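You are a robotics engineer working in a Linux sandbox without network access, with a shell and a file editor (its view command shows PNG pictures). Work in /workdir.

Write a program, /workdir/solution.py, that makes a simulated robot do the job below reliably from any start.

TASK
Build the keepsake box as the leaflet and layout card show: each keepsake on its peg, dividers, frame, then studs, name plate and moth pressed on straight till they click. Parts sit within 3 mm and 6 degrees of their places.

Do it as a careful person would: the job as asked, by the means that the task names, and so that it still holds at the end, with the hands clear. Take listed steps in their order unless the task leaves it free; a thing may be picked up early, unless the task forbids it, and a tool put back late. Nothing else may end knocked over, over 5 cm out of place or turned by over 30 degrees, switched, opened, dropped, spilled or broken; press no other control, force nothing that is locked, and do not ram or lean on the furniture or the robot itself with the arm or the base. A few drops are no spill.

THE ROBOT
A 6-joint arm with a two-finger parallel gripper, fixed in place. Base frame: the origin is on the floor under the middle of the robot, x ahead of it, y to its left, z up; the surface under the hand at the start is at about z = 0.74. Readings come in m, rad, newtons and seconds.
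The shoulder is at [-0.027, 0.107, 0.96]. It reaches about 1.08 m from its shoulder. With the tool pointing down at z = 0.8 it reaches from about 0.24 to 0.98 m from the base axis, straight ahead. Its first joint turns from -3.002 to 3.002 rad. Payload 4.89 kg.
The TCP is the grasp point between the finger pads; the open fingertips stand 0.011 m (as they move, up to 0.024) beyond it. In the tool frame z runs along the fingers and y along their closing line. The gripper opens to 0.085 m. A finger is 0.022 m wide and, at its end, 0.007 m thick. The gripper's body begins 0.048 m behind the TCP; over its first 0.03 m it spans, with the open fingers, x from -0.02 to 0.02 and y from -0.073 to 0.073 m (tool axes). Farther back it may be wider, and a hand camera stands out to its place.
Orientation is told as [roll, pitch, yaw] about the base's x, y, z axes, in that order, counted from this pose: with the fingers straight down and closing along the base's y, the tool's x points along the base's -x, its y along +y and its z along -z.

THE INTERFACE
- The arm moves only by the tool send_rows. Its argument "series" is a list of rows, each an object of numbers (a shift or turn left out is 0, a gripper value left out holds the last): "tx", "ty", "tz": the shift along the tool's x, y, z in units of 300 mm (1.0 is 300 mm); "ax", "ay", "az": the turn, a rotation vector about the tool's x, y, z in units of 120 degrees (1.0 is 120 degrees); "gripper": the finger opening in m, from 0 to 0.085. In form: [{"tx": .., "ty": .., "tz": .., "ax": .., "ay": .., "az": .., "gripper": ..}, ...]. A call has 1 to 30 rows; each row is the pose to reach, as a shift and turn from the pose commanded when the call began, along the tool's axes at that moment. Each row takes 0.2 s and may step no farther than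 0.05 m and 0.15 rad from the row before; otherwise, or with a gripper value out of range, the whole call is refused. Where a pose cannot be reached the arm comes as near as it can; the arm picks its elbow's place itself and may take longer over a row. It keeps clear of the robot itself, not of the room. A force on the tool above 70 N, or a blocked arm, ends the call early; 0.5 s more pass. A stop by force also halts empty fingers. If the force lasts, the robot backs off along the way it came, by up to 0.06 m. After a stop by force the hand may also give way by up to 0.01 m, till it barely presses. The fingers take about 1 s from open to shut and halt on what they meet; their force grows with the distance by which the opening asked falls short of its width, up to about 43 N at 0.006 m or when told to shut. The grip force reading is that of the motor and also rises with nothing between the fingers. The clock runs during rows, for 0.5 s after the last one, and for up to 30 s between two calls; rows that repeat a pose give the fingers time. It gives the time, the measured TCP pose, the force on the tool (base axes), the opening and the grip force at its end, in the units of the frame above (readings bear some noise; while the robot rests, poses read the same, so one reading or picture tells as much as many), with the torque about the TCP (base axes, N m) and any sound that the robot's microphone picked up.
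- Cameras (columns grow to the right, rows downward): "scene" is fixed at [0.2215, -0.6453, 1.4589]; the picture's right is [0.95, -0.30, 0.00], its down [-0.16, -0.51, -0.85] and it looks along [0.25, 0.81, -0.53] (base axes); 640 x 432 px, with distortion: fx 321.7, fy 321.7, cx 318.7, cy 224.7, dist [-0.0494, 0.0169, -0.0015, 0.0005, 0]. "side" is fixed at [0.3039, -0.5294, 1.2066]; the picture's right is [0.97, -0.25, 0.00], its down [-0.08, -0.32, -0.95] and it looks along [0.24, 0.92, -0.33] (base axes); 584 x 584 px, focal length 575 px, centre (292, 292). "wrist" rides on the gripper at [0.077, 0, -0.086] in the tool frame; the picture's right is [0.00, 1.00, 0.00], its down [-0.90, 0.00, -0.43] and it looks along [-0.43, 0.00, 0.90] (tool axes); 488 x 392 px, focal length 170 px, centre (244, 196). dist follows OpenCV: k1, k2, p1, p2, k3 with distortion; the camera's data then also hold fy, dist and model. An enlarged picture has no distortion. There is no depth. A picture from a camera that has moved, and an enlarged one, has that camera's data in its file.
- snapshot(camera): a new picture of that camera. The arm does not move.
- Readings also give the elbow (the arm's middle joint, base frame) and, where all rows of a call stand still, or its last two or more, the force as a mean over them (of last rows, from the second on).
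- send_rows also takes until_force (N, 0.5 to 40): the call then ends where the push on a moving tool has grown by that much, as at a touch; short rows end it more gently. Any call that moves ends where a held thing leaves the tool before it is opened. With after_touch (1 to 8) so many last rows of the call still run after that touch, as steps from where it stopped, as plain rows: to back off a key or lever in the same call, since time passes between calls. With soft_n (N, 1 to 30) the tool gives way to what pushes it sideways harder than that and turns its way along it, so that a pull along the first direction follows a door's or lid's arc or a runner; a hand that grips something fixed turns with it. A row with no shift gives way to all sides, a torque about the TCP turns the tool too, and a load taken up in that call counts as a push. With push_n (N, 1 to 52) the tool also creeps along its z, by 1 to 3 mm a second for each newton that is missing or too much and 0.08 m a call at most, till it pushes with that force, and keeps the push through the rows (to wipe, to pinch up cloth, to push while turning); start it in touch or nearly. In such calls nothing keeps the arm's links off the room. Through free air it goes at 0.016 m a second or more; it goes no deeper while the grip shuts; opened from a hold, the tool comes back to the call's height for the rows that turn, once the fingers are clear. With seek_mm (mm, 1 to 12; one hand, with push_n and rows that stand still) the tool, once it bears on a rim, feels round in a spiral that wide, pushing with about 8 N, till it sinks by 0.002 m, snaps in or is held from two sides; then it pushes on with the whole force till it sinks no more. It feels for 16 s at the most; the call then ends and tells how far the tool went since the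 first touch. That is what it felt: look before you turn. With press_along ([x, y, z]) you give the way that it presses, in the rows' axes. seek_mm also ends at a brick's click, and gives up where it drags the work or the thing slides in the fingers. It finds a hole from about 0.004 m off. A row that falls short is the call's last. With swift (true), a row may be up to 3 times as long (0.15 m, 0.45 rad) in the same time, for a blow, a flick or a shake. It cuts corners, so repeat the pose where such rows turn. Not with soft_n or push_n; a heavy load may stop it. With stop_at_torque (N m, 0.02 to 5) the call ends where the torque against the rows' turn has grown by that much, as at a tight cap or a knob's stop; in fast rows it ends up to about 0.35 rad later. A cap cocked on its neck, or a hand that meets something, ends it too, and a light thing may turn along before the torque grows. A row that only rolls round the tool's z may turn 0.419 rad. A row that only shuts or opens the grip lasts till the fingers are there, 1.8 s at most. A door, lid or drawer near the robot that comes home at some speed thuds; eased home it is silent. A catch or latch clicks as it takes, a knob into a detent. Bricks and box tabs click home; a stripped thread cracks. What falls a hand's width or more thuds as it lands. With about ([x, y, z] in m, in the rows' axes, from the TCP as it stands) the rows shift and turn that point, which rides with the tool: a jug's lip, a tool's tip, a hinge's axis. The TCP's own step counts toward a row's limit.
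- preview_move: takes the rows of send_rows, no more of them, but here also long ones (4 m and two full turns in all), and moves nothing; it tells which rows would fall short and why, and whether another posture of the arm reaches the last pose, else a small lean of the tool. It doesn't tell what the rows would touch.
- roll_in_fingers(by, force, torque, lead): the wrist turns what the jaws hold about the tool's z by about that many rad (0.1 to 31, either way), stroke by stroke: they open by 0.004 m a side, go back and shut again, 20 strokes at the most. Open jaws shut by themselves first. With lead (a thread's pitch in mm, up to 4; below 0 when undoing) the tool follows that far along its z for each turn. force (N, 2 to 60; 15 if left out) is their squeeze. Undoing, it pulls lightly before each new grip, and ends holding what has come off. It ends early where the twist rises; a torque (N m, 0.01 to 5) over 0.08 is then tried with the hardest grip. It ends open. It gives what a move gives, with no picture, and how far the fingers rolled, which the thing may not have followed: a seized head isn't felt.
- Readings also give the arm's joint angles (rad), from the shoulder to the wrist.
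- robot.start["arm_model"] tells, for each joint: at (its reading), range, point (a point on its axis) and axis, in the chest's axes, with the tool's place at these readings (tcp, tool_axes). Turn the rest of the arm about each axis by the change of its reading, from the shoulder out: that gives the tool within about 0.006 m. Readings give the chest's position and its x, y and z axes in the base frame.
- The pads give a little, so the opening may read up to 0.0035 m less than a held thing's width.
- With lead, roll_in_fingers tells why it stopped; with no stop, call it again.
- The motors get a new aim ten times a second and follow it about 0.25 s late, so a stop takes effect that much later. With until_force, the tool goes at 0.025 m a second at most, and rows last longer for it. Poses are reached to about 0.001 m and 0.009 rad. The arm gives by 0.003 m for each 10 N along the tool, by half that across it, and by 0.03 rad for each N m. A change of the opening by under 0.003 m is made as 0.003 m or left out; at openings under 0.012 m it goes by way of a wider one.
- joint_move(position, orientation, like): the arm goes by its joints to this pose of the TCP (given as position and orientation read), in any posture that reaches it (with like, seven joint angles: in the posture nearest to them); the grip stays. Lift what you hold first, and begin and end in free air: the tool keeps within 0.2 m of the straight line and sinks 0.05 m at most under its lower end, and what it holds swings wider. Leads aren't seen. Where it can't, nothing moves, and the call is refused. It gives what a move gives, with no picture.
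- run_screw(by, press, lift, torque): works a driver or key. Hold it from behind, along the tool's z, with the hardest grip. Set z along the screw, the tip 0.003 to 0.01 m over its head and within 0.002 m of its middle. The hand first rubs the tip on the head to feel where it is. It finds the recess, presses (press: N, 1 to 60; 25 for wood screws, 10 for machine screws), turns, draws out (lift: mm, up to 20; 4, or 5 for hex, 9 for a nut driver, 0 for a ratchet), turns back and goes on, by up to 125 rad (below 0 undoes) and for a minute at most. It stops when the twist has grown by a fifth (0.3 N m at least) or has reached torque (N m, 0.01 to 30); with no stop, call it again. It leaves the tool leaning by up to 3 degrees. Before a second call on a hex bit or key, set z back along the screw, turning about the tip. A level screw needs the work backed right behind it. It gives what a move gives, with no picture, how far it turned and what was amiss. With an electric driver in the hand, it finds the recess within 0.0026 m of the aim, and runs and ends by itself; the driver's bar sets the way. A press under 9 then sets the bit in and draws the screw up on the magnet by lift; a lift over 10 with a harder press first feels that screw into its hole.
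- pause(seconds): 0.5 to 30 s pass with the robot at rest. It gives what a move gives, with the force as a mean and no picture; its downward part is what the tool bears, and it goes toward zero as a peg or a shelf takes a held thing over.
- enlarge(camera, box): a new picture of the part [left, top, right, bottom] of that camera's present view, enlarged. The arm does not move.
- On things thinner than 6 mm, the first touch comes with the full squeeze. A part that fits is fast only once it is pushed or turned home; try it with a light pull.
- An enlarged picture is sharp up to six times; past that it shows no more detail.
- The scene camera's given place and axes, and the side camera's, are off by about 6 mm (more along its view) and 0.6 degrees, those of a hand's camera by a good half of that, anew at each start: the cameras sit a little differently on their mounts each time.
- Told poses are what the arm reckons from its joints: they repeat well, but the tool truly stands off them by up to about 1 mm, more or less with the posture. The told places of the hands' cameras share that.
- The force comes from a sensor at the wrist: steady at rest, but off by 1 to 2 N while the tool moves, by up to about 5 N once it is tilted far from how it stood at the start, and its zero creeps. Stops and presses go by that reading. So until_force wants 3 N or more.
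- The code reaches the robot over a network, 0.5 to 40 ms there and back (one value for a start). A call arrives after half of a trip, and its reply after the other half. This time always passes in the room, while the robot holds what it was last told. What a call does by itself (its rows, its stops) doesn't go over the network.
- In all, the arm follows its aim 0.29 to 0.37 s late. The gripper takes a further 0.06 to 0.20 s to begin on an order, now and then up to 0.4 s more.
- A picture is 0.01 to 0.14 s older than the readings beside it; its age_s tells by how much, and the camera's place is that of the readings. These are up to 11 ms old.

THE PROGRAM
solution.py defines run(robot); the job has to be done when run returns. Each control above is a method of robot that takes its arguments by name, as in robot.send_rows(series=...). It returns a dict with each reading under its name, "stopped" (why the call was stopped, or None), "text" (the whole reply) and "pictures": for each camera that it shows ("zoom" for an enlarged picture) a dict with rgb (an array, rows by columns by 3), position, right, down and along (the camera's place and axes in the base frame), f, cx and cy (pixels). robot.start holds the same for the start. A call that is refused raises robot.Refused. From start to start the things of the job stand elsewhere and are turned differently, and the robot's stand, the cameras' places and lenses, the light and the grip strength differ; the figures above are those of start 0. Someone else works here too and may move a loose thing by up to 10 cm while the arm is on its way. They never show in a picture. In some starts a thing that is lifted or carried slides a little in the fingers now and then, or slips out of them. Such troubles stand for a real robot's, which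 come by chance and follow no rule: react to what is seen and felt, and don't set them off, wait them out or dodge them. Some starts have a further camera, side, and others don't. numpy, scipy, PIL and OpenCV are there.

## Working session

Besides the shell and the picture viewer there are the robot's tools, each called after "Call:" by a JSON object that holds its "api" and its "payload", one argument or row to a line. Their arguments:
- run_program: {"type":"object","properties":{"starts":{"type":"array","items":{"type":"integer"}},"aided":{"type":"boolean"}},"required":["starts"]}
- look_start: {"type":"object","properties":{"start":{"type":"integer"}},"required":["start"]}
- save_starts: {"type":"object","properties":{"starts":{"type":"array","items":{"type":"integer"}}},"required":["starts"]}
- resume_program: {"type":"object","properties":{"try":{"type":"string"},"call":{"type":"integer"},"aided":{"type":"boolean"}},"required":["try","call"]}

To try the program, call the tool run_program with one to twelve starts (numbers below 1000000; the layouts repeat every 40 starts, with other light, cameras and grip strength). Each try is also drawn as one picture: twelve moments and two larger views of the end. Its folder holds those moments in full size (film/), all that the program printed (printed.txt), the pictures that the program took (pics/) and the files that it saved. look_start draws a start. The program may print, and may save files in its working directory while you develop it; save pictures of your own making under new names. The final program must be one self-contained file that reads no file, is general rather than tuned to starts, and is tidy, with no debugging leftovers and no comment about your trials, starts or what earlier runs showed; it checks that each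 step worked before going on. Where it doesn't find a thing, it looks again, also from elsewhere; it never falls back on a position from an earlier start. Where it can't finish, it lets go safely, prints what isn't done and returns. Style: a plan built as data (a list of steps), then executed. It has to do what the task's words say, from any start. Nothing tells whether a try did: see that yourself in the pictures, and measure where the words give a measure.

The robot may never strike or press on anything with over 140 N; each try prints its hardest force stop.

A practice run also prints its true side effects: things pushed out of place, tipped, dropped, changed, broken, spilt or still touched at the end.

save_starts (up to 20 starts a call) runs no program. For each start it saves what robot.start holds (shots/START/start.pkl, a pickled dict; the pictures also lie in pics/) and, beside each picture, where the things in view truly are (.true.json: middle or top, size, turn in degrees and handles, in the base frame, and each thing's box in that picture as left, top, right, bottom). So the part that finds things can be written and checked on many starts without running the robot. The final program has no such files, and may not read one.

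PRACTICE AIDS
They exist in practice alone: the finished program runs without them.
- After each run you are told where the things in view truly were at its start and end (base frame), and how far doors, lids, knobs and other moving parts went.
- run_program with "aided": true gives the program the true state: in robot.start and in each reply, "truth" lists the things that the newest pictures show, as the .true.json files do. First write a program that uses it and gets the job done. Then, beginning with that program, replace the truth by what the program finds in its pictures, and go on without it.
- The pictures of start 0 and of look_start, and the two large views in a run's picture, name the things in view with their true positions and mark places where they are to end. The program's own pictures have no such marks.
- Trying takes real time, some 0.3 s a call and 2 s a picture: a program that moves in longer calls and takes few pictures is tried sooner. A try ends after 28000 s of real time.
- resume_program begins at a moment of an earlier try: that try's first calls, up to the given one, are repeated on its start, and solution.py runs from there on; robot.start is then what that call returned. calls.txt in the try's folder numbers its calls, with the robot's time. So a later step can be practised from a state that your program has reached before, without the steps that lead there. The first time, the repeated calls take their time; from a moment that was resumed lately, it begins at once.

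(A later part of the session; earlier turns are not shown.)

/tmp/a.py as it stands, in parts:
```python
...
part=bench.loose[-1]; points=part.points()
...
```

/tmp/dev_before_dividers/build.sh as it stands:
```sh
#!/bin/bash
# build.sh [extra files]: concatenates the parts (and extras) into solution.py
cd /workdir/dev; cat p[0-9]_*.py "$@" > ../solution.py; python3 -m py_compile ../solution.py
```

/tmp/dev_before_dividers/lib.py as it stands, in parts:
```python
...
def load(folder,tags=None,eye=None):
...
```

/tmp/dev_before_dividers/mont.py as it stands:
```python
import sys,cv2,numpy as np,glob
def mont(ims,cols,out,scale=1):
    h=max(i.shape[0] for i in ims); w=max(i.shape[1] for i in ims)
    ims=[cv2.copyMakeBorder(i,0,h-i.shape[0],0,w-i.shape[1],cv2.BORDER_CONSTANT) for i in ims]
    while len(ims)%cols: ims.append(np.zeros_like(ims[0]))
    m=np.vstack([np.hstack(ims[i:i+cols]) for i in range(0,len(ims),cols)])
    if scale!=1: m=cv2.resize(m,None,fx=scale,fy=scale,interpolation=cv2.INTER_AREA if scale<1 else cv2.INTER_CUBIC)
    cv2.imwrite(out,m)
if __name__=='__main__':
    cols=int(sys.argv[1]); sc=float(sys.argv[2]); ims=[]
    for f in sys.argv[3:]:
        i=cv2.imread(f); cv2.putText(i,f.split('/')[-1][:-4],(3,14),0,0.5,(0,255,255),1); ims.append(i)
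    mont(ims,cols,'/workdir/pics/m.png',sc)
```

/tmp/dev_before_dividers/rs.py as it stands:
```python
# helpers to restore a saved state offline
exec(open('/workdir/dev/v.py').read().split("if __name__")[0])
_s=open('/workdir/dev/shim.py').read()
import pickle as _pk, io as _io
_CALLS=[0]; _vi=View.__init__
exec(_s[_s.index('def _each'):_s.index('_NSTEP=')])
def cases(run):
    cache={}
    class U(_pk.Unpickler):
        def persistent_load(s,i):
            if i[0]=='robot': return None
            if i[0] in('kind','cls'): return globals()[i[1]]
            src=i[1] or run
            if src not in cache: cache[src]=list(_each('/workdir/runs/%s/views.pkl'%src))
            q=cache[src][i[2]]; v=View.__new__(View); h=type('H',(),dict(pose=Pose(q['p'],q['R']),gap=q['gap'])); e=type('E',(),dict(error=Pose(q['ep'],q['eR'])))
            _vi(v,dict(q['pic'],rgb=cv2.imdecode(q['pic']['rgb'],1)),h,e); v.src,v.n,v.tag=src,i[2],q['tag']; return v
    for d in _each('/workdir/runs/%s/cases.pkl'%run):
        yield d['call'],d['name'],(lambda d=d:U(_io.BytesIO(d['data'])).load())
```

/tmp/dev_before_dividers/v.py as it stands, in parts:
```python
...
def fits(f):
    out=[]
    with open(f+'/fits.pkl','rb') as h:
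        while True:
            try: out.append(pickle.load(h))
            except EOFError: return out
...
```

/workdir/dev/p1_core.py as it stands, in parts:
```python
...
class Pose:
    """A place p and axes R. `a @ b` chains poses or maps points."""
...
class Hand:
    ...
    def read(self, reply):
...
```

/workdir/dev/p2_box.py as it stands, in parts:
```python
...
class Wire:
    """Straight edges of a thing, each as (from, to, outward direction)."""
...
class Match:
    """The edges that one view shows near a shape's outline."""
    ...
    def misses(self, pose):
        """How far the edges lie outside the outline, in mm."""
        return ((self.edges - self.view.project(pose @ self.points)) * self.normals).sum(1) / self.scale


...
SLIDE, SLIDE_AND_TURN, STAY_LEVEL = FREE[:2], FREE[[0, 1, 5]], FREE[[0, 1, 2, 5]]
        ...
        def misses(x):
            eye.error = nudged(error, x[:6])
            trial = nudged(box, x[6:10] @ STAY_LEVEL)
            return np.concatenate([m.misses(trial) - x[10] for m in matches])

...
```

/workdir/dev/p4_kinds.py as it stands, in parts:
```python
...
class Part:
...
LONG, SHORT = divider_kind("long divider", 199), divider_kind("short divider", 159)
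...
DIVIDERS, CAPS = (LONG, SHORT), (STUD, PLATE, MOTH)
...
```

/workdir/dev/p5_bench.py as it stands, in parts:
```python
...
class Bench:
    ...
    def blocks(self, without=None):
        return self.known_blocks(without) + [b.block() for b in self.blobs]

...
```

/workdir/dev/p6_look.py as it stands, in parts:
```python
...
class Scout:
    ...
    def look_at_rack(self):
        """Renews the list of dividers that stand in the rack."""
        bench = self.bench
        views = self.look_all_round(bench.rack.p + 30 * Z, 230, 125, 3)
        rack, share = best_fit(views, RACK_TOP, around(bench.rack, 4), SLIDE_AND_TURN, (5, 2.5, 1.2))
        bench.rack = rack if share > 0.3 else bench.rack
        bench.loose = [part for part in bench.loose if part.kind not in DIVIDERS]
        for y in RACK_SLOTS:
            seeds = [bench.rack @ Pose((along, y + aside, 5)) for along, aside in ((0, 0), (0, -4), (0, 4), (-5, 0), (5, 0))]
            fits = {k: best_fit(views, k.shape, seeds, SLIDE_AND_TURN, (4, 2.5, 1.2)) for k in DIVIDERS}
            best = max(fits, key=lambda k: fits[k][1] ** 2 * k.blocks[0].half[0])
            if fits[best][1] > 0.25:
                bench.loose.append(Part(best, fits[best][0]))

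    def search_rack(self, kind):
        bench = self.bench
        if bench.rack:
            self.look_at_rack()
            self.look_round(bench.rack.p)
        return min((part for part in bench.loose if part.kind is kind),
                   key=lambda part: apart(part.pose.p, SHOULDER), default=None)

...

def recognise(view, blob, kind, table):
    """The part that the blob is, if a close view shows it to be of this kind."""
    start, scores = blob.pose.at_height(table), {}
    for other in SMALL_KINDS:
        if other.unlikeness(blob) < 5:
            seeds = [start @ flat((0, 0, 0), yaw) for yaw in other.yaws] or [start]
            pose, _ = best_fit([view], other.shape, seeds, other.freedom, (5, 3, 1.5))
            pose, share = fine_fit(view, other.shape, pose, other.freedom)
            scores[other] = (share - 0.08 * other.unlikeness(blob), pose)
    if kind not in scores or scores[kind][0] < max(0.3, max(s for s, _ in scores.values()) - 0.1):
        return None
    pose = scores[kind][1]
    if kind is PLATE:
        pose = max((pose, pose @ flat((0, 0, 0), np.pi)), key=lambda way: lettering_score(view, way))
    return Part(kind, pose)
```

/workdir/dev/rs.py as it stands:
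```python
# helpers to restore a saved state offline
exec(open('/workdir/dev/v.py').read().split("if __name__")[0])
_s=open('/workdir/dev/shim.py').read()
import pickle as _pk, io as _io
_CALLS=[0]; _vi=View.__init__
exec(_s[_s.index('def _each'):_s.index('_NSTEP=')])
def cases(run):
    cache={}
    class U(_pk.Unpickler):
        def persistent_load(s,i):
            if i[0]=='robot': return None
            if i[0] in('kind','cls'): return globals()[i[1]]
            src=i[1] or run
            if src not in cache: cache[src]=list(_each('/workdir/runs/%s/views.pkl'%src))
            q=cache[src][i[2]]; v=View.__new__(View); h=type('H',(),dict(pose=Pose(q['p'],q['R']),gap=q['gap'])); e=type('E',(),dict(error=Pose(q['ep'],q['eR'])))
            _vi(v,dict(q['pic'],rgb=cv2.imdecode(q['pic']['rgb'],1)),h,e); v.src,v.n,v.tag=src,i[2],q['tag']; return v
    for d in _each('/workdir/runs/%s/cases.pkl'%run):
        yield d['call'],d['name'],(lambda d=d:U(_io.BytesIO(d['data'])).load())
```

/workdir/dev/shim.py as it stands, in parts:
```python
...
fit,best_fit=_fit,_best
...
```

View /workdir/runs/034_start56/film.png

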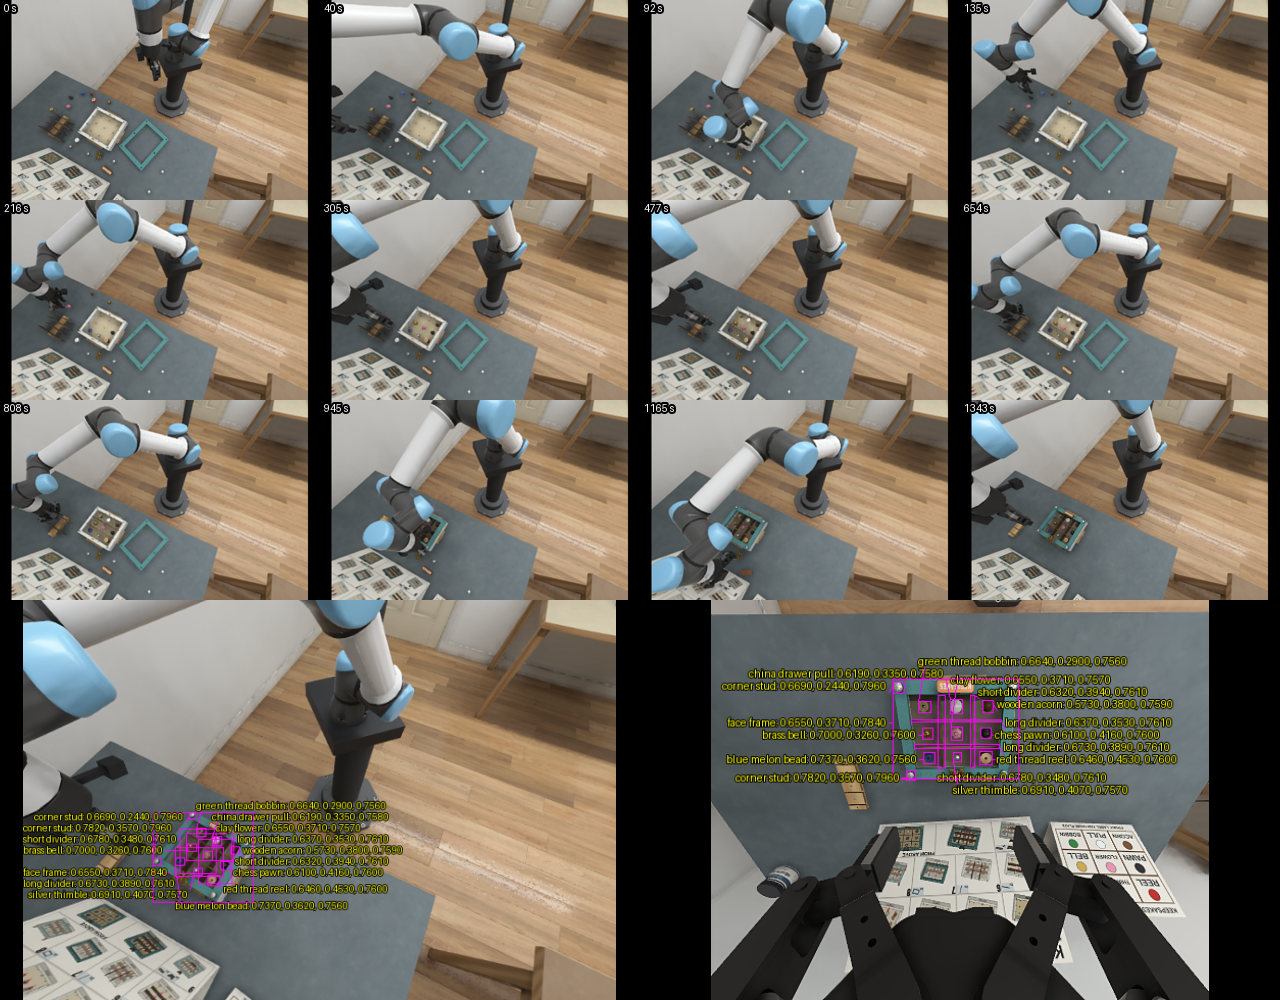

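```bash
cd /workdir && for s in 53 54 55 56 57 59; do echo "# $s"; grep "look_at_rack" runs/034_start$s/log.txt | awk '{for(i=1;i<=NF;i++) if($i=="share") {printf "%s%s:%s ", ($(i-1)=="RACK_TOP"?"\n"$1" "$3" ":""), substr($(i-1),1,1),$(i+1)}}'; echo; done; sed -n '/STEP 10/,/STEP 11/p' runs/034_start56/log.txt | grep -v "look_at_rack" | cut -c1-170 | head -60
```

```text
# 53

[50|65] v26 R:0.51 L:0.43 S:0.51 L:0.51 S:0.40 L:0.44 S:0.56 L:0.58 S:0.48 
[351|499] v133 R:0.47 L:0.38 S:0.44 L:0.53 S:0.45 L:0.44 S:0.55 L:0.56 S:0.47 
[380|546] v142 R:0.54 L:0.42 S:0.53 L:0.05 S:0.06 L:0.43 S:0.53 L:0.54 S:0.45 
[412|603] v151 R:0.60 L:0.44 S:0.53 L:0.03 S:0.04 L:0.43 S:0.53 L:0.06 S:0.08 
[442|652] v160 R:0.64 L:0.04 S:0.05 L:0.03 S:0.04 L:0.40 S:0.50 L:0.04 S:0.05 
# 54

[50|63] v26 R:0.48 L:0.37 S:0.47 L:0.38 S:0.31 L:0.39 S:0.49 L:0.48 S:0.41 
[331|443] v130 R:0.49 L:0.36 S:0.42 L:0.35 S:0.31 L:0.42 S:0.49 L:0.55 S:0.52 
[363|495] v139 R:0.45 L:0.50 S:0.54 L:0.05 S:0.06 L:0.46 S:0.55 L:0.52 S:0.44 
[402|577] v154 R:0.40 L:0.39 S:0.46 L:0.04 S:0.04 L:0.44 S:0.51 L:0.55 S:0.48 
[433|628] v163 R:0.53 L:0.44 S:0.52 L:0.05 S:0.06 L:0.48 S:0.58 L:0.04 S:0.05 
[466|682] v172 R:0.57 L:0.03 S:0.04 L:0.05 S:0.06 L:0.49 S:0.57 L:0.04 S:0.05 
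# 55

[56|71] v29 R:0.45 L:0.29 S:0.38 L:0.49 S:0.39 L:0.33 S:0.39 L:0.55 S:0.49 
[335|475] v126 R:0.51 L:0.36 S:0.49 L:0.42 S:0.36 L:0.34 S:0.43 L:0.55 S:0.49 
[367|529] v135 R:0.49 L:0.42 S:0.50 L:0.04 S:0.04 L:0.37 S:0.45 L:0.52 S:0.45 
[400|585] v144 R:0.61 L:0.39 S:0.49 L:0.03 S:0.04 L:0.39 S:0.47 L:0.04 S:0.05 
[433|639] v153 R:0.62 L:0.03 S:0.04 L:0.03 S:0.04 L:0.37 S:0.42 L:0.04 S:0.05 
# 56

[50|59] v26 R:0.51 L:0.49 S:0.53 L:0.46 S:0.38 L:0.47 S:0.59 L:0.52 S:0.45 
[326|444] v125 R:0.47 L:0.46 S:0.53 L:0.56 S:0.45 L:0.49 S:0.60 L:0.53 S:0.49 
[356|487] v134 R:0.46 L:0.49 S:0.54 L:0.03 S:0.04 L:0.41 S:0.54 L:0.59 S:0.49 
[482|707] v167 R:0.52 L:0.48 S:0.55 L:0.04 S:0.04 L:0.37 S:0.49 L:0.49 S:0.42 
[513|754] v176 R:0.65 L:0.50 S:0.57 L:0.04 S:0.04 L:0.48 S:0.60 L:0.04 S:0.05 
[567|837] v192 R:0.61 L:0.04 S:0.05 L:0.04 S:0.05 L:0.49 S:0.61 L:0.04 S:0.06 
# 57

[51|62] v26 R:0.59 L:0.35 S:0.44 L:0.34 S:0.24 L:0.28 S:0.35 L:0.49 S:0.41 
[340|458] v127 R:0.60 L:0.27 S:0.38 L:0.34 S:0.25 L:0.31 S:0.34 L:0.42 S:0.35 
[371|506] v136 R:0.56 L:0.42 S:0.55 L:0.02 S:0.02 L:0.35 S:0.48 L:0.48 S:0.41 
[403|559] v145 R:0.60 L:0.43 S:0.55 L:0.02 S:0.02 L:0.41 S:0.52 L:0.04 S:0.05 
[432|604] v154 R:0.64 L:0.05 S:0.07 L:0.02 S:0.03 L:0.36 S:0.45 L:0.04 S:0.05 
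# 59

[55|71] v29 R:0.56 L:0.30 S:0.39 L:0.41 S:0.33 L:0.36 S:0.50 L:0.45 S:0.37 
[343|486] v132 R:0.51 L:0.38 S:0.51 L:0.48 S:0.36 L:0.40 S:0.51 L:0.47 S:0.40 
[374|536] v141 R:0.63 L:0.32 S:0.41 L:0.03 S:0.04 L:0.31 S:0.40 L:0.34 S:0.29 
[403|586] v150 R:0.55 L:0.34 S:0.44 L:0.03 S:0.04 L:0.38 S:0.49 L:0.03 S:0.04 
[434|638] v159 R:0.72 L:0.06 S:0.07 L:0.03 S:0.04 L:0.36 S:0.49 L:0.04 S:0.04 
[348|473] == STEP 10 long divider real 392
[356|487]    look_round
[358|491]   found [242.  67.  20.] tilt 0 pit 0 yaw -0
[358|491]   grip cost 8.4 [24.   0.  46.5] w 3.0 lean 0 rock 0 play 9 seat True 
[360|497]    fit v138 measure<pick LONG share 0.53 d(tool) [-0.07  0.01  0.  ] dyaw 0.03 
[364|503]    rows 4 {'until_force': 5} z 791.4 gap 11.7 F [-0.2 -0.2  0.9]  
[365|503]    fit v139 measure<close_on LONG share 0.42 d(tool) [ 0.07  0.04 -0.  ] dyaw 0.01 
[367|505]   held gap 2.9 [-24.    0.   46.5] nominal [-24.    0.   46.5]
[371|514]    rows 5 {'until_force': 8} z 819.7 gap 3.3 F [ 1.  -1.9  4.7]  
[371|514]   lower -> -1.6
[372|514]    fit v140 rest_on_rim<slide_into_grooves BOX_RIM share 0.86 d(tool) [-0.13 -0.16  0.06] dyaw -0.01 
[373|514]    fit v141 rest_on_rim<slide_into_grooves None share 0.90 d(tool) [0.9  0.12 0.01] dyaw 0.00 
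[378|522]    rows 9 {'until_force': 8} z 791.8 gap 2.9 F [ 0.3 -0.1  0.8] row 9: the force on the tool cha 
[378|522]   lower -> 3.6
[381|527]    rows 5 {'until_force': 8} z 814.4 gap 2.9 F [ 1.1 -2.7  4.6]  
[381|527]   lower -> -2.4
[381|527] !! TROUBLE in rest_on_rim it does not span the box
[381|527]    free_hand
[383|530]    put_back
[389|542]    rows 6 {'until_force': 10} z 792.6 gap 2.9 F [-1.  -0.2  6.6]  
[400|558]    fit v142 locate_big<examine_big None share 0.52 d(tool) [0.35 0.03 2.52] dyaw 0.15 up 0.4
[400|558]    fit v142 locate_big<examine_big None share 0.52 d(tool) [0.5  0.07 1.96] dyaw 0.11 up 0.4
[400|558]    fit v142 locate_big<examine_big None share 0.53 d(tool) [-0.14  0.2   2.22] dyaw 0.20 up 0.4
[400|558]    fit v142 locate_big<examine_big None share 0.52 d(tool) [ 0.25 -0.03  2.17] dyaw 0.20 up 0.4
[400|558]    locate_big v142-145 [257.  67.  20.] tilt 0 pit 0 yaw 1 score 0.42 cpu 3
[400|558]    look_round
[403|567]   found [257.  67.  20.] tilt 0 pit 0 yaw 1
[403|567]   grip cost 10.3 [-66.    0.   42.5] w 3.0 lean 0 rock 0 play 9 seat True 
[405|573]    fit v147 measure<pick LONG share 0.23 d(tool) [ 0.    0.08 -0.  ] dyaw -0.11 
[405|573]    fit v147 measure<pick None share 0.55 d(tool) [ 0.02  0.34 -0.  ] dyaw 0.17 
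[409|579]    rows 5 {'until_force': 5} z 786.8 gap 11.7 F [ 0.  -0.2  1.2]  
[410|579]    fit v148 measure<close_on LONG share 0.13 d(tool) [ 0.02 -4.17  0.  ] dyaw -3.34 
[410|579]    fit v148 measure<close_on None share 0.52 d(tool) [0.02 0.06 0.  ] dyaw 0.10 
[412|582]    rows 3 {} z 806.9 gap 0.0 F [0.1 0.  0.1] row 3: the held thing left the t 
[412|582] !! TROUBLE in pick a move was stopped: the part slipped out
[412|582]    free_hand
[422|599]    fit v149 locate_big<examine_big None share 0.57 d(tool) [ 1.54 -1.66  5.06] dyaw 0.39 
[422|599]    fit v149 locate_big<examine_big None share 0.54 d(tool) [-4.33  2.61  2.04] dyaw 0.31 
[422|599]    fit v149 locate_big<examine_big None share 0.55 d(tool) [-1.27  0.95  1.9 ] dyaw 0.24 
[422|599]    fit v149 locate_big<examine_big None share 0.54 d(tool) [-1.25  1.09  2.52] dyaw 0.30 
[422|599]    locate_big v149-152 [283.  67.  20.] tilt 0 pit 0 yaw 1 score 0.45 cpu 3
[422|599]    look_round
[425|608]   found [283.  67.  20.] tilt 0 pit 0 yaw 1
[425|608]   grip cost 8.4 [-24.    0.   46.5] w 3.0 lean 0 rock 0 play 9 seat True 
[427|612]    fit v154 measure<pick LONG share 0.64 d(tool) [ 0.38  0.16 -0.  ] dyaw -0.06 
[431|618]    rows 4 {'until_force': 5} z 791.7 gap 12.3 F [-0.4 -0.1  0.6]  
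[432|618]    fit v155 measure<close_on LONG share 0.49 d(tool) [0.05 0.14 0.  ] dyaw 0.02 
[434|620]   held gap 2.9 [-24.    0.   46.5] nominal [-24.    0.   46.5]
[437|626]    rows 5 {'until_force': 8} z 819.9 gap 3.3 F [ 1.2 -2.2  4.9]  
[437|626]   lower -> -1.2
[438|626]    fit v156 rest_on_rim<slide_into_grooves BOX_RIM share 0.77 d(tool) [ 0.21 -0.38  0.53] dyaw -0.36 
[439|626]    fit v157 rest_on_rim<slide_into_grooves None share 0.93 d(tool) [ 1.17 -0.08  0.  ] dyaw 0.00 
[444|634]    rows 9 {'until_force': 8} z 791.9 gap 2.9 F [-0.2 -0.3  1.7] row 9: the force on the tool cha 
[444|634]   lower -> 3.8
[447|639]    rows 5 {'until_force': 8} z 814.7 gap 2.9 F [ 1.4 -1.6  4.6]  
[447|639]   lower -> -2.5
[447|639] !! TROUBLE in rest_on_rim it does not span the box
[447|639]    free_hand
[449|642]    put_back
[454|652]    rows 6 {'until_force': 10} z 792.5 gap 2.9 F [-2.8 -0.4  5.5]  
```

```bash
cd /workdir && cat dev/lib.py | head -50; cat > /tmp/e8.py <<'E'
exec(open('/workdir/dev/rs.py').read())
def ends(views,kind,pose):
    half=kind.blocks[0].half[0]; out=[]
    for s in (-1,1):
        W=Wire([((s*half,0,3),(s*half,0,30),s*X)],key=(1,0,-1),pitch=1.5)
        ms=[Match(v,W,pose,2.0) for v in views]
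        out.append(sum((np.abs(m.misses(pose))<1.6).sum() for m in ms)/max(1,sum(m.seen for m in ms)))
    return out
for s in (53,54,55,56,57,59):
    f='/workdir/runs/034_start%d'%s; F=[q for q in fits(f) if 'look_at_rack' in q['who']]
    for i in range(0,len(F),9):
        G=F[i:i+9]; views=load(f,[G[0]['v']+k for k in range(3)]); o=[]
        for j in range(4):
            a,b=G[1+2*j],G[2+2*j]
            if max(a['share'],b['share'])<0.2: o.append(' '*27); continue
            o.append('%.2f L %.1f %.1f S %.1f %.1f   '%(a['share']/b['share'],*ends(views,LONG,Pose(a['p'],a['R'])),*ends(views,SHORT,Pose(b['p'],b['R']))))
        print(s,'|'.join(o))
E
python3 /tmp/e8.py
```

```text
import glob,pickle,sys,os,json
for _f in sorted(glob.glob('/workdir/dev/p[0-9]_*.py')): exec(compile(open(_f).read(),_f,'exec'))
sys.path.insert(0,'/workdir/dev')
from mont import mont
np.set_printoptions(precision=2,suppress=True,linewidth=170)
class O: pass
def load(folder,tags=None,eye=None):
    out=[]; n=0
    with open(folder+'/views.pkl','rb') as f:
        while True:
            try: d=pickle.load(f)
            except EOFError: break
            n+=1
            if tags is not None and not (tags(n-1,d['tag']) if callable(tags) else (d['tag'] in tags or n-1 in tags)): continue
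            h=O(); h.pose=Pose(d['p'],d['R']); h.gap=d['gap']; e=eye or O()
            if eye is None: e.error=Pose(d['ep'],d['eR'])
            d['pic']['rgb']=cv2.imdecode(d['pic']['rgb'],1)
            v=View(d['pic'],h,e); v.tag=d['tag']; v.n=n-1; out.append(v)
    return out
def bgr(v,label=True,mask=False):
    i=np.ascontiguousarray(v.rgb[...,::-1]).copy()
    if mask: cv2.drawContours(i,cv2.findContours(1-v.open,0,1)[0],-1,(0,0,255),1)
    if label: cv2.putText(i,'%d %s'%(v.n,v.tag),(3,14),0,0.5,(0,255,255),1)
    return i
def show(ims,cols,scale=1): mont(list(ims),cols,'/workdir/pics/m.png',scale)
def old(run,idx):
    """views of the early experiments on start 0"""
    G=pickle.load(open(f'/workdir/runs/{run}_start0/geo.pkl','rb')); out=[]
    for i in idx:
        tag,pic,r=G[i]; rob=O(); rob.start=dict(r or G[0][2]); h=Hand(rob); e=O(); e.error=Pose((-1.57,1.51,-3.56+0.5),turn(np.array([-0.1,3.9,1.9])/1000))
        v=View(pic,h,e); v.tag=tag; v.n=i; out.append(v)
    return out
def grid(v,pose,size,cell,step=10,gain=1):
    sh=Sheet(pose,size,cell); c,ok=sh.draw(v); im=np.ascontiguousarray(np.clip(c*gain,0,255)[::-1,:,::-1].astype(np.uint8)); h,w=im.shape[:2]; o=im.copy()
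    for x in np.arange(-1000,1000,step):
        u=int(round((w-1)/2+x/cell)); r=int(round((h-1)/2-x/cell))
        cv2.line(o,(u,0),(u,h),(0,0,255) if x==0 else (255,255,0),1); cv2.line(o,(0,r),(w,r),(0,0,255) if x==0 else (255,255,0),1)
        cv2.putText(im,'%d'%x,(u+2,h-3),0,0.35,(0,255,255),1); cv2.putText(im,'%d'%x,(2,r-2),0,0.35,(0,255,255),1)
    return cv2.addWeighted(im,0.7,o,0.3,0)
def draw(im,v,shape,pose,col=(0,255,0)):
    for u in v.project(pose@shape.outline(v,pose)[0]): cv2.circle(im,tuple(np.round(u*8).astype(int)),6,col,-1,cv2.LINE_AA,3)
    return im
def getbox(f):
    b=pickle.load(open(f+'/box2.pkl','rb')); e=O(); e.error=Pose(b['ep'],b['eR']); return Pose(b['p'],b['R']),e
def truth(n):
    T={}
    for f in glob.glob(f'/workdir/shots/{n}/pics/*.true.json'):
        for t in json.load(open(f))['things']: T[(t['name'],tuple(t['centre']))]=t
    return [(t['name'].split()[-1] if 'divider' not in t['name'] else t['name'].split()[0],np.array(t['centre'])*1000,t['yaw']) for t in T.values()]
53 0.85 L 0.4 0.0 S 0.4 0.4   |1.25 L 0.4 0.6 S 0.2 0.1   |0.80 L 0.1 0.0 S 0.7 0.5   |1.20 L 0.6 0.7 S 0.0 0.0   
53 0.86 L 0.5 0.0 S 0.4 0.3   |1.18 L 0.5 0.7 S 0.2 0.1   |0.80 L 0.1 0.0 S 0.5 0.4   |1.18 L 0.6 0.1 S 0.1 0.0   
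53 0.80 L 0.4 0.0 S 0.3 0.4   |                           |0.81 L 0.1 0.0 S 0.5 0.6   |1.21 L 0.6 0.6 S 0.0 0.0   
53 0.84 L 0.4 0.0 S 0.4 0.3   |                           |0.81 L 0.1 0.0 S 0.6 0.5   |                           
53                            |                           |0.79 L 0.1 0.0 S 0.5 0.3   |                           
54 0.78 L 0.0 0.0 S 0.2 0.3   |1.23 L 0.5 0.4 S 0.2 0.1   |0.80 L 0.1 0.0 S 0.5 0.5   |1.17 L 0.5 0.8 S 0.4 0.0   
54 0.85 L 0.5 0.0 S 0.5 0.4   |1.11 L 0.6 0.2 S 0.1 0.1   |0.85 L 0.6 0.0 S 0.8 0.5   |1.05 L 0.3 0.8 S 0.5 0.0   
54 0.92 L 0.5 0.0 S 0.4 0.4   |                           |0.83 L 0.1 0.0 S 0.5 0.4   |1.17 L 0.5 0.5 S 0.2 0.0   
54 0.85 L 0.4 0.0 S 0.4 0.4   |                           |0.85 L 0.7 0.0 S 0.6 0.2   |1.14 L 0.3 0.8 S 0.1 0.0   
54 0.84 L 0.4 0.0 S 0.4 0.3   |                           |0.82 L 0.2 0.0 S 0.6 0.4   |                           
54                            |                           |0.85 L 0.6 0.0 S 0.6 0.3   |                           
55 0.76 L 0.0 0.0 S 0.3 0.4   |1.25 L 0.4 0.3 S 0.1 0.1   |0.84 L 0.2 0.0 S 0.6 0.6   |1.12 L 0.6 0.6 S 0.0 0.0   
55 0.74 L 0.0 0.0 S 0.5 0.4   |1.18 L 0.5 0.5 S 0.1 0.1   |0.79 L 0.7 0.0 S 0.7 0.6   |1.13 L 0.7 0.5 S 0.0 0.0   
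55 0.83 L 0.5 0.0 S 0.5 0.5   |                           |0.82 L 0.6 0.0 S 0.7 0.4   |1.15 L 0.2 0.7 S 0.1 0.0   
55 0.80 L 0.5 0.0 S 0.4 0.4   |                           |0.83 L 0.6 0.0 S 0.6 0.6   |                           
55                            |                           |0.88 L 0.1 0.0 S 0.7 0.6   |                           
56 0.93 L 0.0 0.4 S 0.3 0.4   |1.22 L 0.0 0.6 S 0.1 0.4   |0.80 L 0.0 0.6 S 0.3 0.6   |1.16 L 0.7 0.5 S 0.0 0.1   
56 0.87 L 0.0 0.5 S 0.4 0.4   |1.24 L 0.4 0.5 S 0.0 0.1   |0.81 L 0.0 0.6 S 0.4 0.6   |1.08 L 0.6 0.7 S 0.0 0.1   
56 0.92 L 0.0 0.5 S 0.3 0.6   |                           |0.75 L 0.0 0.4 S 0.6 0.6   |1.19 L 0.6 0.6 S 0.0 0.1   
56 0.88 L 0.0 0.4 S 0.0 0.5   |                           |0.76 L 0.0 0.2 S 0.4 0.6   |1.19 L 0.4 0.6 S 0.0 0.1   
56 0.89 L 0.0 0.5 S 0.3 0.4   |                           |0.81 L 0.0 0.4 S 0.6 0.5   |                           
56                            |                           |0.80 L 0.0 0.2 S 0.4 0.5   |                           
57 0.79 L 0.4 0.0 S 0.5 0.6   |1.45 L 0.3 0.6 S 0.0 0.0   |0.78 L 0.1 0.0 S 0.5 0.6   |1.19 L 0.4 0.6 S 0.2 0.0   
57 0.72 L 0.0 0.0 S 0.5 0.7   |1.35 L 0.5 0.4 S 0.1 0.0   |0.90 L 0.1 0.0 S 0.5 0.6   |1.18 L 0.6 0.4 S 0.0 0.0   
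57 0.76 L 0.6 0.0 S 0.5 0.6   |                           |0.74 L 0.2 0.0 S 0.8 0.3   |1.17 L 0.5 0.3 S 0.1 0.0   
57 0.79 L 0.5 0.0 S 0.3 0.4   |                           |0.78 L 0.1 0.0 S 0.6 0.6   |                           
57                            |                           |0.79 L 0.6 0.0 S 0.5 0.4   |                           
59 0.77 L 0.0 0.0 S 0.5 0.6   |1.25 L 0.5 0.6 S 0.1 0.1   |0.72 L 0.1 0.0 S 0.7 0.3   |1.21 L 0.6 0.3 S 0.0 0.0   
59 0.75 L 0.2 0.0 S 0.4 0.5   |1.32 L 0.4 0.5 S 0.1 0.1   |0.78 L 0.6 0.0 S 0.5 0.3   |1.17 L 0.7 0.6 S 0.0 0.0   
59 0.78 L 0.4 0.0 S 0.4 0.3   |                           |0.77 L 0.4 0.0 S 0.6 0.5   |1.16 L 0.4 0.5 S 0.0 0.0   
59 0.77 L 0.5 0.0 S 0.4 0.7   |                           |0.77 L 0.1 0.0 S 0.7 0.6   |                           
59                            |                           |0.73 L 0.4 0.0 S 0.5 0.6   |                           
```

```bash
cd /workdir && python3 - <<'E'
import re
p='/workdir/dev/p6_look.py'; s=open(p).read()
old=s[s.index("            fits = {k: best_fit(views, k.shape, seeds"):s.index("    def search_rack")]
new='''            fits = [(kind, *best_fit(views, kind.shape, seeds, SLIDE_AND_TURN, (4, 2.5, 1.2))) for kind in DIVIDERS]
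            kind, pose, share = max(fits, key=lambda f: f[2] + 0.3 * both_ends(views, Part(*f[:2])))
            if share > 0.25:
                bench.loose.append(Part(kind, pose))

'''
s=s.replace(old,new)
s=s.replace('''def recognise(view, blob, kind, table):''','''def both_ends(views, part):
    """The share of a divider's less well seen end that shows as an edge."""
    shares = []
    for side in (-1, 1):
        x = side * part.kind.blocks[0].half[0]
        end = Wire([((x, 0, 3), (x, 0, 30), side * X)], key=part.kind.shape.key, pitch=1.5)
        matches = [Match(view, end, part.pose, 2.0) for view in views]
        shares.append(sum((np.abs(m.misses(part.pose)) < 1.6).sum() for m in matches) / (1 + sum(m.seen for m in matches)))
    return min(shares)


def recognise(view, blob, kind, table):''')
open(p,'w').write(s)
E
bash dev/build.sh shim.py; sed -n '/def look_at_rack/,/def search_rack/p' dev/p6_look.py
```

```text
    def look_at_rack(self):
        """Renews the list of dividers that stand in the rack."""
        bench = self.bench
        views = self.look_all_round(bench.rack.p + 30 * Z, 230, 125, 3)
        rack, share = best_fit(views, RACK_TOP, around(bench.rack, 4), SLIDE_AND_TURN, (5, 2.5, 1.2))
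        bench.rack = rack if share > 0.3 else bench.rack
        bench.loose = [part for part in bench.loose if part.kind not in DIVIDERS]
        for y in RACK_SLOTS:
            seeds = [bench.rack @ Pose((along, y + aside, 5)) for along, aside in ((0, 0), (0, -4), (0, 4), (-5, 0), (5, 0))]
            fits = [(kind, *best_fit(views, kind.shape, seeds, SLIDE_AND_TURN, (4, 2.5, 1.2))) for kind in DIVIDERS]
            kind, pose, share = max(fits, key=lambda f: f[2] + 0.3 * both_ends(views, Part(*f[:2])))
            if share > 0.25:
                bench.loose.append(Part(kind, pose))

    def search_rack(self, kind):
```

Call:
{"api": "run_program", "payload": {
  "starts": [40,41,42,44,45,48]
}}

```text
start 40: the program ran to its end; ended at 1208 s after 792 calls; force stops 0; side effects: none; picture: runs/035_start40/film.png
truly, at the start (base frame, m): long divider middle [0.805, 0.364, 0.76], turned -45.0 degrees; short divider middle [0.781, 0.339, 0.76], turned -45.0 degrees; long divider middle [0.855, 0.414, 0.76], turned -45.0 degrees; short divider middle [0.83, 0.389, 0.76], turned -45.0 degrees; red thread reel middle [0.786, 0.106, 0.754], turned -2.0 degrees; silver thimble middle [0.763, 0.279, 0.752], turned -10.0 degrees; blue melon bead middle [0.617, 0.189, 0.75], turned 100.0 degrees; chess pawn middle [0.56, 0.285, 0.755], turned -172.0 degrees; clay flower middle [0.702, 0.268, 0.751], turned -169.0 degrees; brass bell middle [0.656, 0.347, 0.754], turned -34.0 degrees; wooden acorn middle [0.697, 0.595, 0.754], turned -41.0 degrees; china drawer pull middle [0.796, 0.171, 0.752], turned -158.0 degrees; green thread bobbin middle [0.694, 0.126, 0.75], turned -178.0 degrees; face frame middle [0.27, 0.699, 0.746], turned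 54.0 degrees; corner stud middle [0.366, 0.842, 0.745], turned 40.0 degrees; corner stud middle [0.636, 0.637, 0.745], turned -133.0 degrees
truly, at the end (base frame, m): long divider middle [0.565, 0.495, 0.761], turned -45.0 degrees; short divider middle [0.524, 0.499, 0.761], turned 45.0 degrees; long divider middle [0.529, 0.459, 0.761], turned -45.0 degrees; short divider middle [0.569, 0.454, 0.761], turned 45.0 degrees; red thread reel middle [0.538, 0.559, 0.76], turned 42.0 degrees; silver thimble middle [0.584, 0.513, 0.757], turned 16.0 degrees; blue melon bead middle [0.629, 0.467, 0.756], turned 136.0 degrees; chess pawn middle [0.502, 0.522, 0.76], turned -141.0 degrees; clay flower middle [0.548, 0.477, 0.757], turned -141.0 degrees; brass bell middle [0.592, 0.432, 0.76], turned -66.0 degrees; wooden acorn middle [0.466, 0.487, 0.759], turned -35.0 degrees; china drawer pull middle [0.512, 0.441, 0.758], turned -135.0 degrees; green thread bobbin middle [0.556, 0.396, 0.756], turned -147.0 degrees; face frame middle [0.547, 0.477, 0.784], turned -45.0 degrees; corner stud middle [0.561, 0.35, 0.796], turned -40.0 degrees; corner stud middle [0.42, 0.491, 0.796], turned -127.0 degrees
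bead: it is no longer where it was seen
flower: it is not seen in its place
short divider: it is no longer where it was seen
frame: a move was stopped: the part slipped out
stud: a move was stopped: the part slipped out
The keepsake box is built.

start 41: the program ran to its end; ended at 1043 s after 730 calls; force stops 0; side effects: none; picture: runs/035_start41/film.png
truly, at the start (base frame, m): long divider middle [0.876, 0.223, 0.76], turned -45.0 degrees; short divider middle [0.851, 0.198, 0.76], turned -45.0 degrees; long divider middle [0.925, 0.273, 0.76], turned -45.0 degrees; short divider middle [0.901, 0.248, 0.76], turned -45.0 degrees; red thread reel middle [0.899, -0.003, 0.754], turned -26.0 degrees; silver thimble middle [0.837, 0.079, 0.752], turned 82.0 degrees; blue melon bead middle [0.849, -0.036, 0.75], turned -42.0 degrees; chess pawn middle [0.601, 0.141, 0.755], turned -23.0 degrees; clay flower middle [0.799, -0.01, 0.751], turned -59.0 degrees; brass bell middle [0.726, 0.149, 0.754], turned 149.0 degrees; wooden acorn middle [0.681, 0.112, 0.754], turned -108.0 degrees; china drawer pull middle [0.741, 0.22, 0.752], turned 95.0 degrees; green thread bobbin middle [0.788, 0.058, 0.75], turned 155.0 degrees; face frame middle [0.347, 0.595, 0.746], turned -18.0 degrees; corner stud middle [0.594, 0.552, 0.745], turned -115.0 degrees; corner stud middle [0.526, 0.536, 0.745], turned -147.0 degrees
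truly, at the end (base frame, m): long divider middle [0.637, 0.354, 0.761], turned -45.0 degrees; short divider middle [0.596, 0.359, 0.761], turned 45.0 degrees; long divider middle [0.6, 0.318, 0.761], turned 135.0 degrees; short divider middle [0.641, 0.314, 0.761], turned 45.0 degrees; red thread reel middle [0.61, 0.418, 0.76], turned 34.0 degrees; silver thimble middle [0.655, 0.372, 0.757], turned 114.0 degrees; blue melon bead middle [0.7, 0.327, 0.756], turned 13.0 degrees; chess pawn middle [0.574, 0.382, 0.76], turned 11.0 degrees; clay flower middle [0.619, 0.337, 0.757], turned -30.0 degrees; brass bell middle [0.664, 0.292, 0.76], turned 133.0 degrees; wooden acorn middle [0.538, 0.346, 0.759], turned -54.0 degrees; china drawer pull middle [0.582, 0.3, 0.758], turned 123.0 degrees; green thread bobbin middle [0.627, 0.255, 0.756], turned -164.0 degrees; face frame middle [0.618, 0.336, 0.784], turned -45.0 degrees; corner stud middle [0.491, 0.351, 0.796], turned -123.0 degrees; corner stud middle [0.633, 0.209, 0.796], turned 179.0 degrees
pawn: it is no longer where it was seen
bell: a move was stopped: the part slipped out
bell: a move was stopped: stopped in row 3: the held thing left the tool; the commanded pose is now the measured one
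stud: it does not go on
The keepsake box is built.

start 42: the program ran to its end; ended at 977 s after 693 calls; force stops 0; side effects: none; picture: runs/035_start42/film.png
truly, at the start (base frame, m): long divider middle [0.841, 0.4, 0.76], turned -45.0 degrees; short divider middle [0.816, 0.375, 0.76], turned -45.0 degrees; long divider middle [0.89, 0.449, 0.76], turned -45.0 degrees; short divider middle [0.865, 0.425, 0.76], turned -45.0 degrees; red thread reel middle [0.598, 0.297, 0.754], turned 127.0 degrees; silver thimble middle [0.723, 0.575, 0.752], turned 90.0 degrees; blue melon bead middle [0.882, 0.223, 0.75], turned -4.0 degrees; chess pawn middle [0.631, 0.245, 0.755], turned -93.0 degrees; clay flower middle [0.649, 0.34, 0.751], turned -154.0 degrees; brass bell middle [0.682, 0.189, 0.754], turned 65.0 degrees; wooden acorn middle [0.761, 0.185, 0.754], turned 46.0 degrees; china drawer pull middle [0.831, 0.255, 0.752], turned -33.0 degrees; green thread bobbin middle [0.507, 0.371, 0.75], turned 34.0 degrees; face frame middle [0.324, 0.681, 0.746], turned -47.0 degrees; corner stud middle [0.66, 0.643, 0.745], turned -75.0 degrees; corner stud middle [0.493, 0.784, 0.745], turned 44.0 degrees
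truly, at the end (base frame, m): long divider middle [0.602, 0.53, 0.761], turned -45.0 degrees; short divider middle [0.562, 0.535, 0.761], turned 45.0 degrees; long divider middle [0.566, 0.495, 0.761], turned -45.0 degrees; short divider middle [0.606, 0.49, 0.761], turned 45.0 degrees; red thread reel middle [0.575, 0.594, 0.76], turned 157.0 degrees; silver thimble middle [0.62, 0.549, 0.757], turned 81.0 degrees; blue melon bead middle [0.666, 0.504, 0.756], turned 33.0 degrees; chess pawn middle [0.539, 0.558, 0.76], turned -59.0 degrees; clay flower middle [0.584, 0.513, 0.757], turned -150.0 degrees; brass bell middle [0.63, 0.468, 0.76], turned 38.0 degrees; wooden acorn middle [0.503, 0.523, 0.759], turned 76.0 degrees; china drawer pull middle [0.548, 0.477, 0.758], turned -15.0 degrees; green thread bobbin middle [0.593, 0.432, 0.756], turned 42.0 degrees; face frame middle [0.585, 0.513, 0.784], turned 135.0 degrees; corner stud middle [0.457, 0.527, 0.796], turned -69.0 degrees; corner stud middle [0.57, 0.64, 0.796], turned 37.0 degrees
The keepsake box is built.

start 44: the program ran to its end; ended at 1326 s after 925 calls; force stops 0; side effects: none; picture: runs/035_start44/film.png
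truly, at the start (base frame, m): long divider middle [0.841, 0.4, 0.76], turned -45.0 degrees; short divider middle [0.816, 0.375, 0.76], turned -45.0 degrees; long divider middle [0.89, 0.449, 0.76], turned -45.0 degrees; short divider middle [0.865, 0.424, 0.76], turned -45.0 degrees; red thread reel middle [0.969, 0.449, 0.754], turned -36.0 degrees; silver thimble middle [0.797, 0.203, 0.752], turned 55.0 degrees; blue melon bead middle [0.564, 0.297, 0.75], turned -34.0 degrees; chess pawn middle [0.535, 0.326, 0.755], turned -44.0 degrees; clay flower middle [0.877, 0.262, 0.751], turned 92.0 degrees; brass bell middle [1.005, 0.416, 0.754], turned 51.0 degrees; wooden acorn middle [0.676, 0.34, 0.754], turned -79.0 degrees; china drawer pull middle [0.718, 0.259, 0.752], turned 158.0 degrees; green thread bobbin middle [0.744, 0.332, 0.75], turned 117.0 degrees; face frame middle [0.385, 0.642, 0.746], turned 51.0 degrees; corner stud middle [0.469, 0.824, 0.745], turned 81.0 degrees; corner stud middle [0.447, 0.462, 0.745], turned 3.0 degrees
truly, at the end (base frame, m): long divider middle [0.602, 0.531, 0.761], turned -45.0 degrees; short divider middle [0.561, 0.536, 0.761], turned 45.0 degrees; long divider middle [0.566, 0.495, 0.761], turned -45.0 degrees; short divider middle [0.606, 0.49, 0.761], turned 45.0 degrees; red thread reel middle [0.575, 0.594, 0.76], turned 143.0 degrees; silver thimble middle [0.619, 0.549, 0.757], turned 73.0 degrees; blue melon bead middle [0.665, 0.504, 0.756], turned 11.0 degrees; chess pawn middle [0.539, 0.559, 0.76], turned -35.0 degrees; clay flower middle [0.584, 0.513, 0.757], turned 120.0 degrees; brass bell middle [0.629, 0.468, 0.76], turned 2.0 degrees; wooden acorn middle [0.502, 0.523, 0.759], turned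 -68.0 degrees; china drawer pull middle [0.548, 0.477, 0.758], turned -180.0 degrees; green thread bobbin middle [0.593, 0.432, 0.756], turned 129.0 degrees; face frame middle [0.584, 0.513, 0.784], turned -45.0 degrees; corner stud middle [0.457, 0.528, 0.796], turned 77.0 degrees; corner stud middle [0.598, 0.386, 0.796], turned -9.0 degrees
pawn: a move was stopped: the part slipped out
acorn: it is no longer where it was seen
acorn: it slid in the fingers
frame: a move was stopped: the part slipped out
name plate: a move was stopped: the part slipped out
The keepsake box is built.

start 45: the program ran to its end; ended at 1019 s after 707 calls; force stops 0; side effects: none; picture: runs/035_start45/film.png
truly, at the start (base frame, m): long divider middle [0.735, 0.364, 0.76], turned -45.0 degrees; short divider middle [0.71, 0.339, 0.76], turned -45.0 degrees; long divider middle [0.784, 0.414, 0.76], turned -45.0 degrees; short divider middle [0.759, 0.389, 0.76], turned -45.0 degrees; red thread reel middle [0.862, 0.439, 0.754], turned 30.0 degrees; silver thimble middle [0.567, 0.355, 0.752], turned 30.0 degrees; blue melon bead middle [0.749, 0.172, 0.75], turned -159.0 degrees; chess pawn middle [0.57, 0.286, 0.755], turned -100.0 degrees; clay flower middle [0.612, 0.219, 0.751], turned -146.0 degrees; brass bell middle [0.459, 0.289, 0.754], turned -105.0 degrees; wooden acorn middle [0.684, 0.522, 0.754], turned -85.0 degrees; china drawer pull middle [0.676, 0.297, 0.752], turned 38.0 degrees; green thread bobbin middle [0.613, 0.382, 0.75], turned -147.0 degrees; face frame middle [0.168, 0.707, 0.746], turned 145.0 degrees; corner stud middle [0.475, 0.661, 0.745], turned -123.0 degrees; corner stud middle [0.608, 0.601, 0.745], turned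 81.0 degrees
truly, at the end (base frame, m): long divider middle [0.495, 0.496, 0.761], turned 135.0 degrees; short divider middle [0.454, 0.501, 0.761], turned 45.0 degrees; long divider middle [0.459, 0.46, 0.761], turned -45.0 degrees; short divider middle [0.499, 0.455, 0.761], turned 45.0 degrees; red thread reel middle [0.468, 0.559, 0.76], turned 53.0 degrees; silver thimble middle [0.513, 0.514, 0.757], turned 93.0 degrees; blue melon bead middle [0.558, 0.469, 0.756], turned -121.0 degrees; chess pawn middle [0.432, 0.523, 0.76], turned -75.0 degrees; clay flower middle [0.477, 0.478, 0.757], turned 165.0 degrees; brass bell middle [0.522, 0.433, 0.76], turned -137.0 degrees; wooden acorn middle [0.396, 0.488, 0.759], turned -75.0 degrees; china drawer pull middle [0.441, 0.442, 0.758], turned 49.0 degrees; green thread bobbin middle [0.486, 0.397, 0.756], turned -135.0 degrees; face frame middle [0.477, 0.477, 0.784], turned -45.0 degrees; corner stud middle [0.491, 0.351, 0.796], turned -138.0 degrees; corner stud middle [0.604, 0.464, 0.796], turned 76.0 degrees
flower: it slid in the fingers
The keepsake box is built.

start 48: the program ran to its end; ended at 1130 s after 770 calls; force stops 0; side effects: none; picture: runs/035_start48/film.png
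truly, at the start (base frame, m): long divider middle [0.4, -0.629, 0.76], turned -135.0 degrees; short divider middle [0.375, -0.604, 0.76], turned -135.0 degrees; long divider middle [0.449, -0.678, 0.76], turned -135.0 degrees; short divider middle [0.424, -0.653, 0.76], turned -135.0 degrees; red thread reel middle [0.469, -0.772, 0.754], turned 92.0 degrees; silver thimble middle [0.358, -0.432, 0.752], turned -127.0 degrees; blue melon bead middle [0.276, -0.571, 0.75], turned -44.0 degrees; chess pawn middle [0.305, -0.442, 0.755], turned -63.0 degrees; clay flower middle [0.308, -0.753, 0.751], turned -140.0 degrees; brass bell middle [0.334, -0.549, 0.754], turned -108.0 degrees; wooden acorn middle [0.292, -0.38, 0.754], turned -1.0 degrees; china drawer pull middle [0.225, -0.488, 0.752], turned -145.0 degrees; green thread bobbin middle [0.256, -0.52, 0.75], turned -42.0 degrees; face frame middle [0.683, -0.117, 0.746], turned -36.0 degrees; corner stud middle [0.551, -0.204, 0.745], turned 86.0 degrees; corner stud middle [0.583, -0.242, 0.745], turned 140.0 degrees
truly, at the end (base frame, m): long divider middle [0.531, -0.389, 0.761], turned -135.0 degrees; short divider middle [0.535, -0.349, 0.761], turned -45.0 degrees; long divider middle [0.494, -0.353, 0.761], turned -135.0 degrees; short divider middle [0.49, -0.394, 0.761], turned -45.0 degrees; red thread reel middle [0.593, -0.362, 0.76], turned 95.0 degrees; silver thimble middle [0.549, -0.407, 0.757], turned -100.0 degrees; blue melon bead middle [0.504, -0.453, 0.756], turned -1.0 degrees; chess pawn middle [0.558, -0.326, 0.76], turned -35.0 degrees; clay flower middle [0.513, -0.371, 0.757], turned -120.0 degrees; brass bell middle [0.468, -0.416, 0.76], turned -137.0 degrees; wooden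 acorn middle [0.522, -0.29, 0.759], turned 34.0 degrees; china drawer pull middle [0.476, -0.335, 0.758], turned -130.0 degrees; green thread bobbin middle [0.431, -0.381, 0.756], turned -12.0 degrees; face frame middle [0.512, -0.372, 0.784], turned -135.0 degrees; corner stud middle [0.385, -0.385, 0.796], turned 127.0 degrees; corner stud middle [0.498, -0.498, 0.796], turned 29.0 degrees
short divider: a move was stopped: the part slipped out
short divider: a move was stopped: the part slipped out
short divider: a move was stopped: the part slipped out
short divider: it is no longer where it was seen
The keepsake box is built.
```

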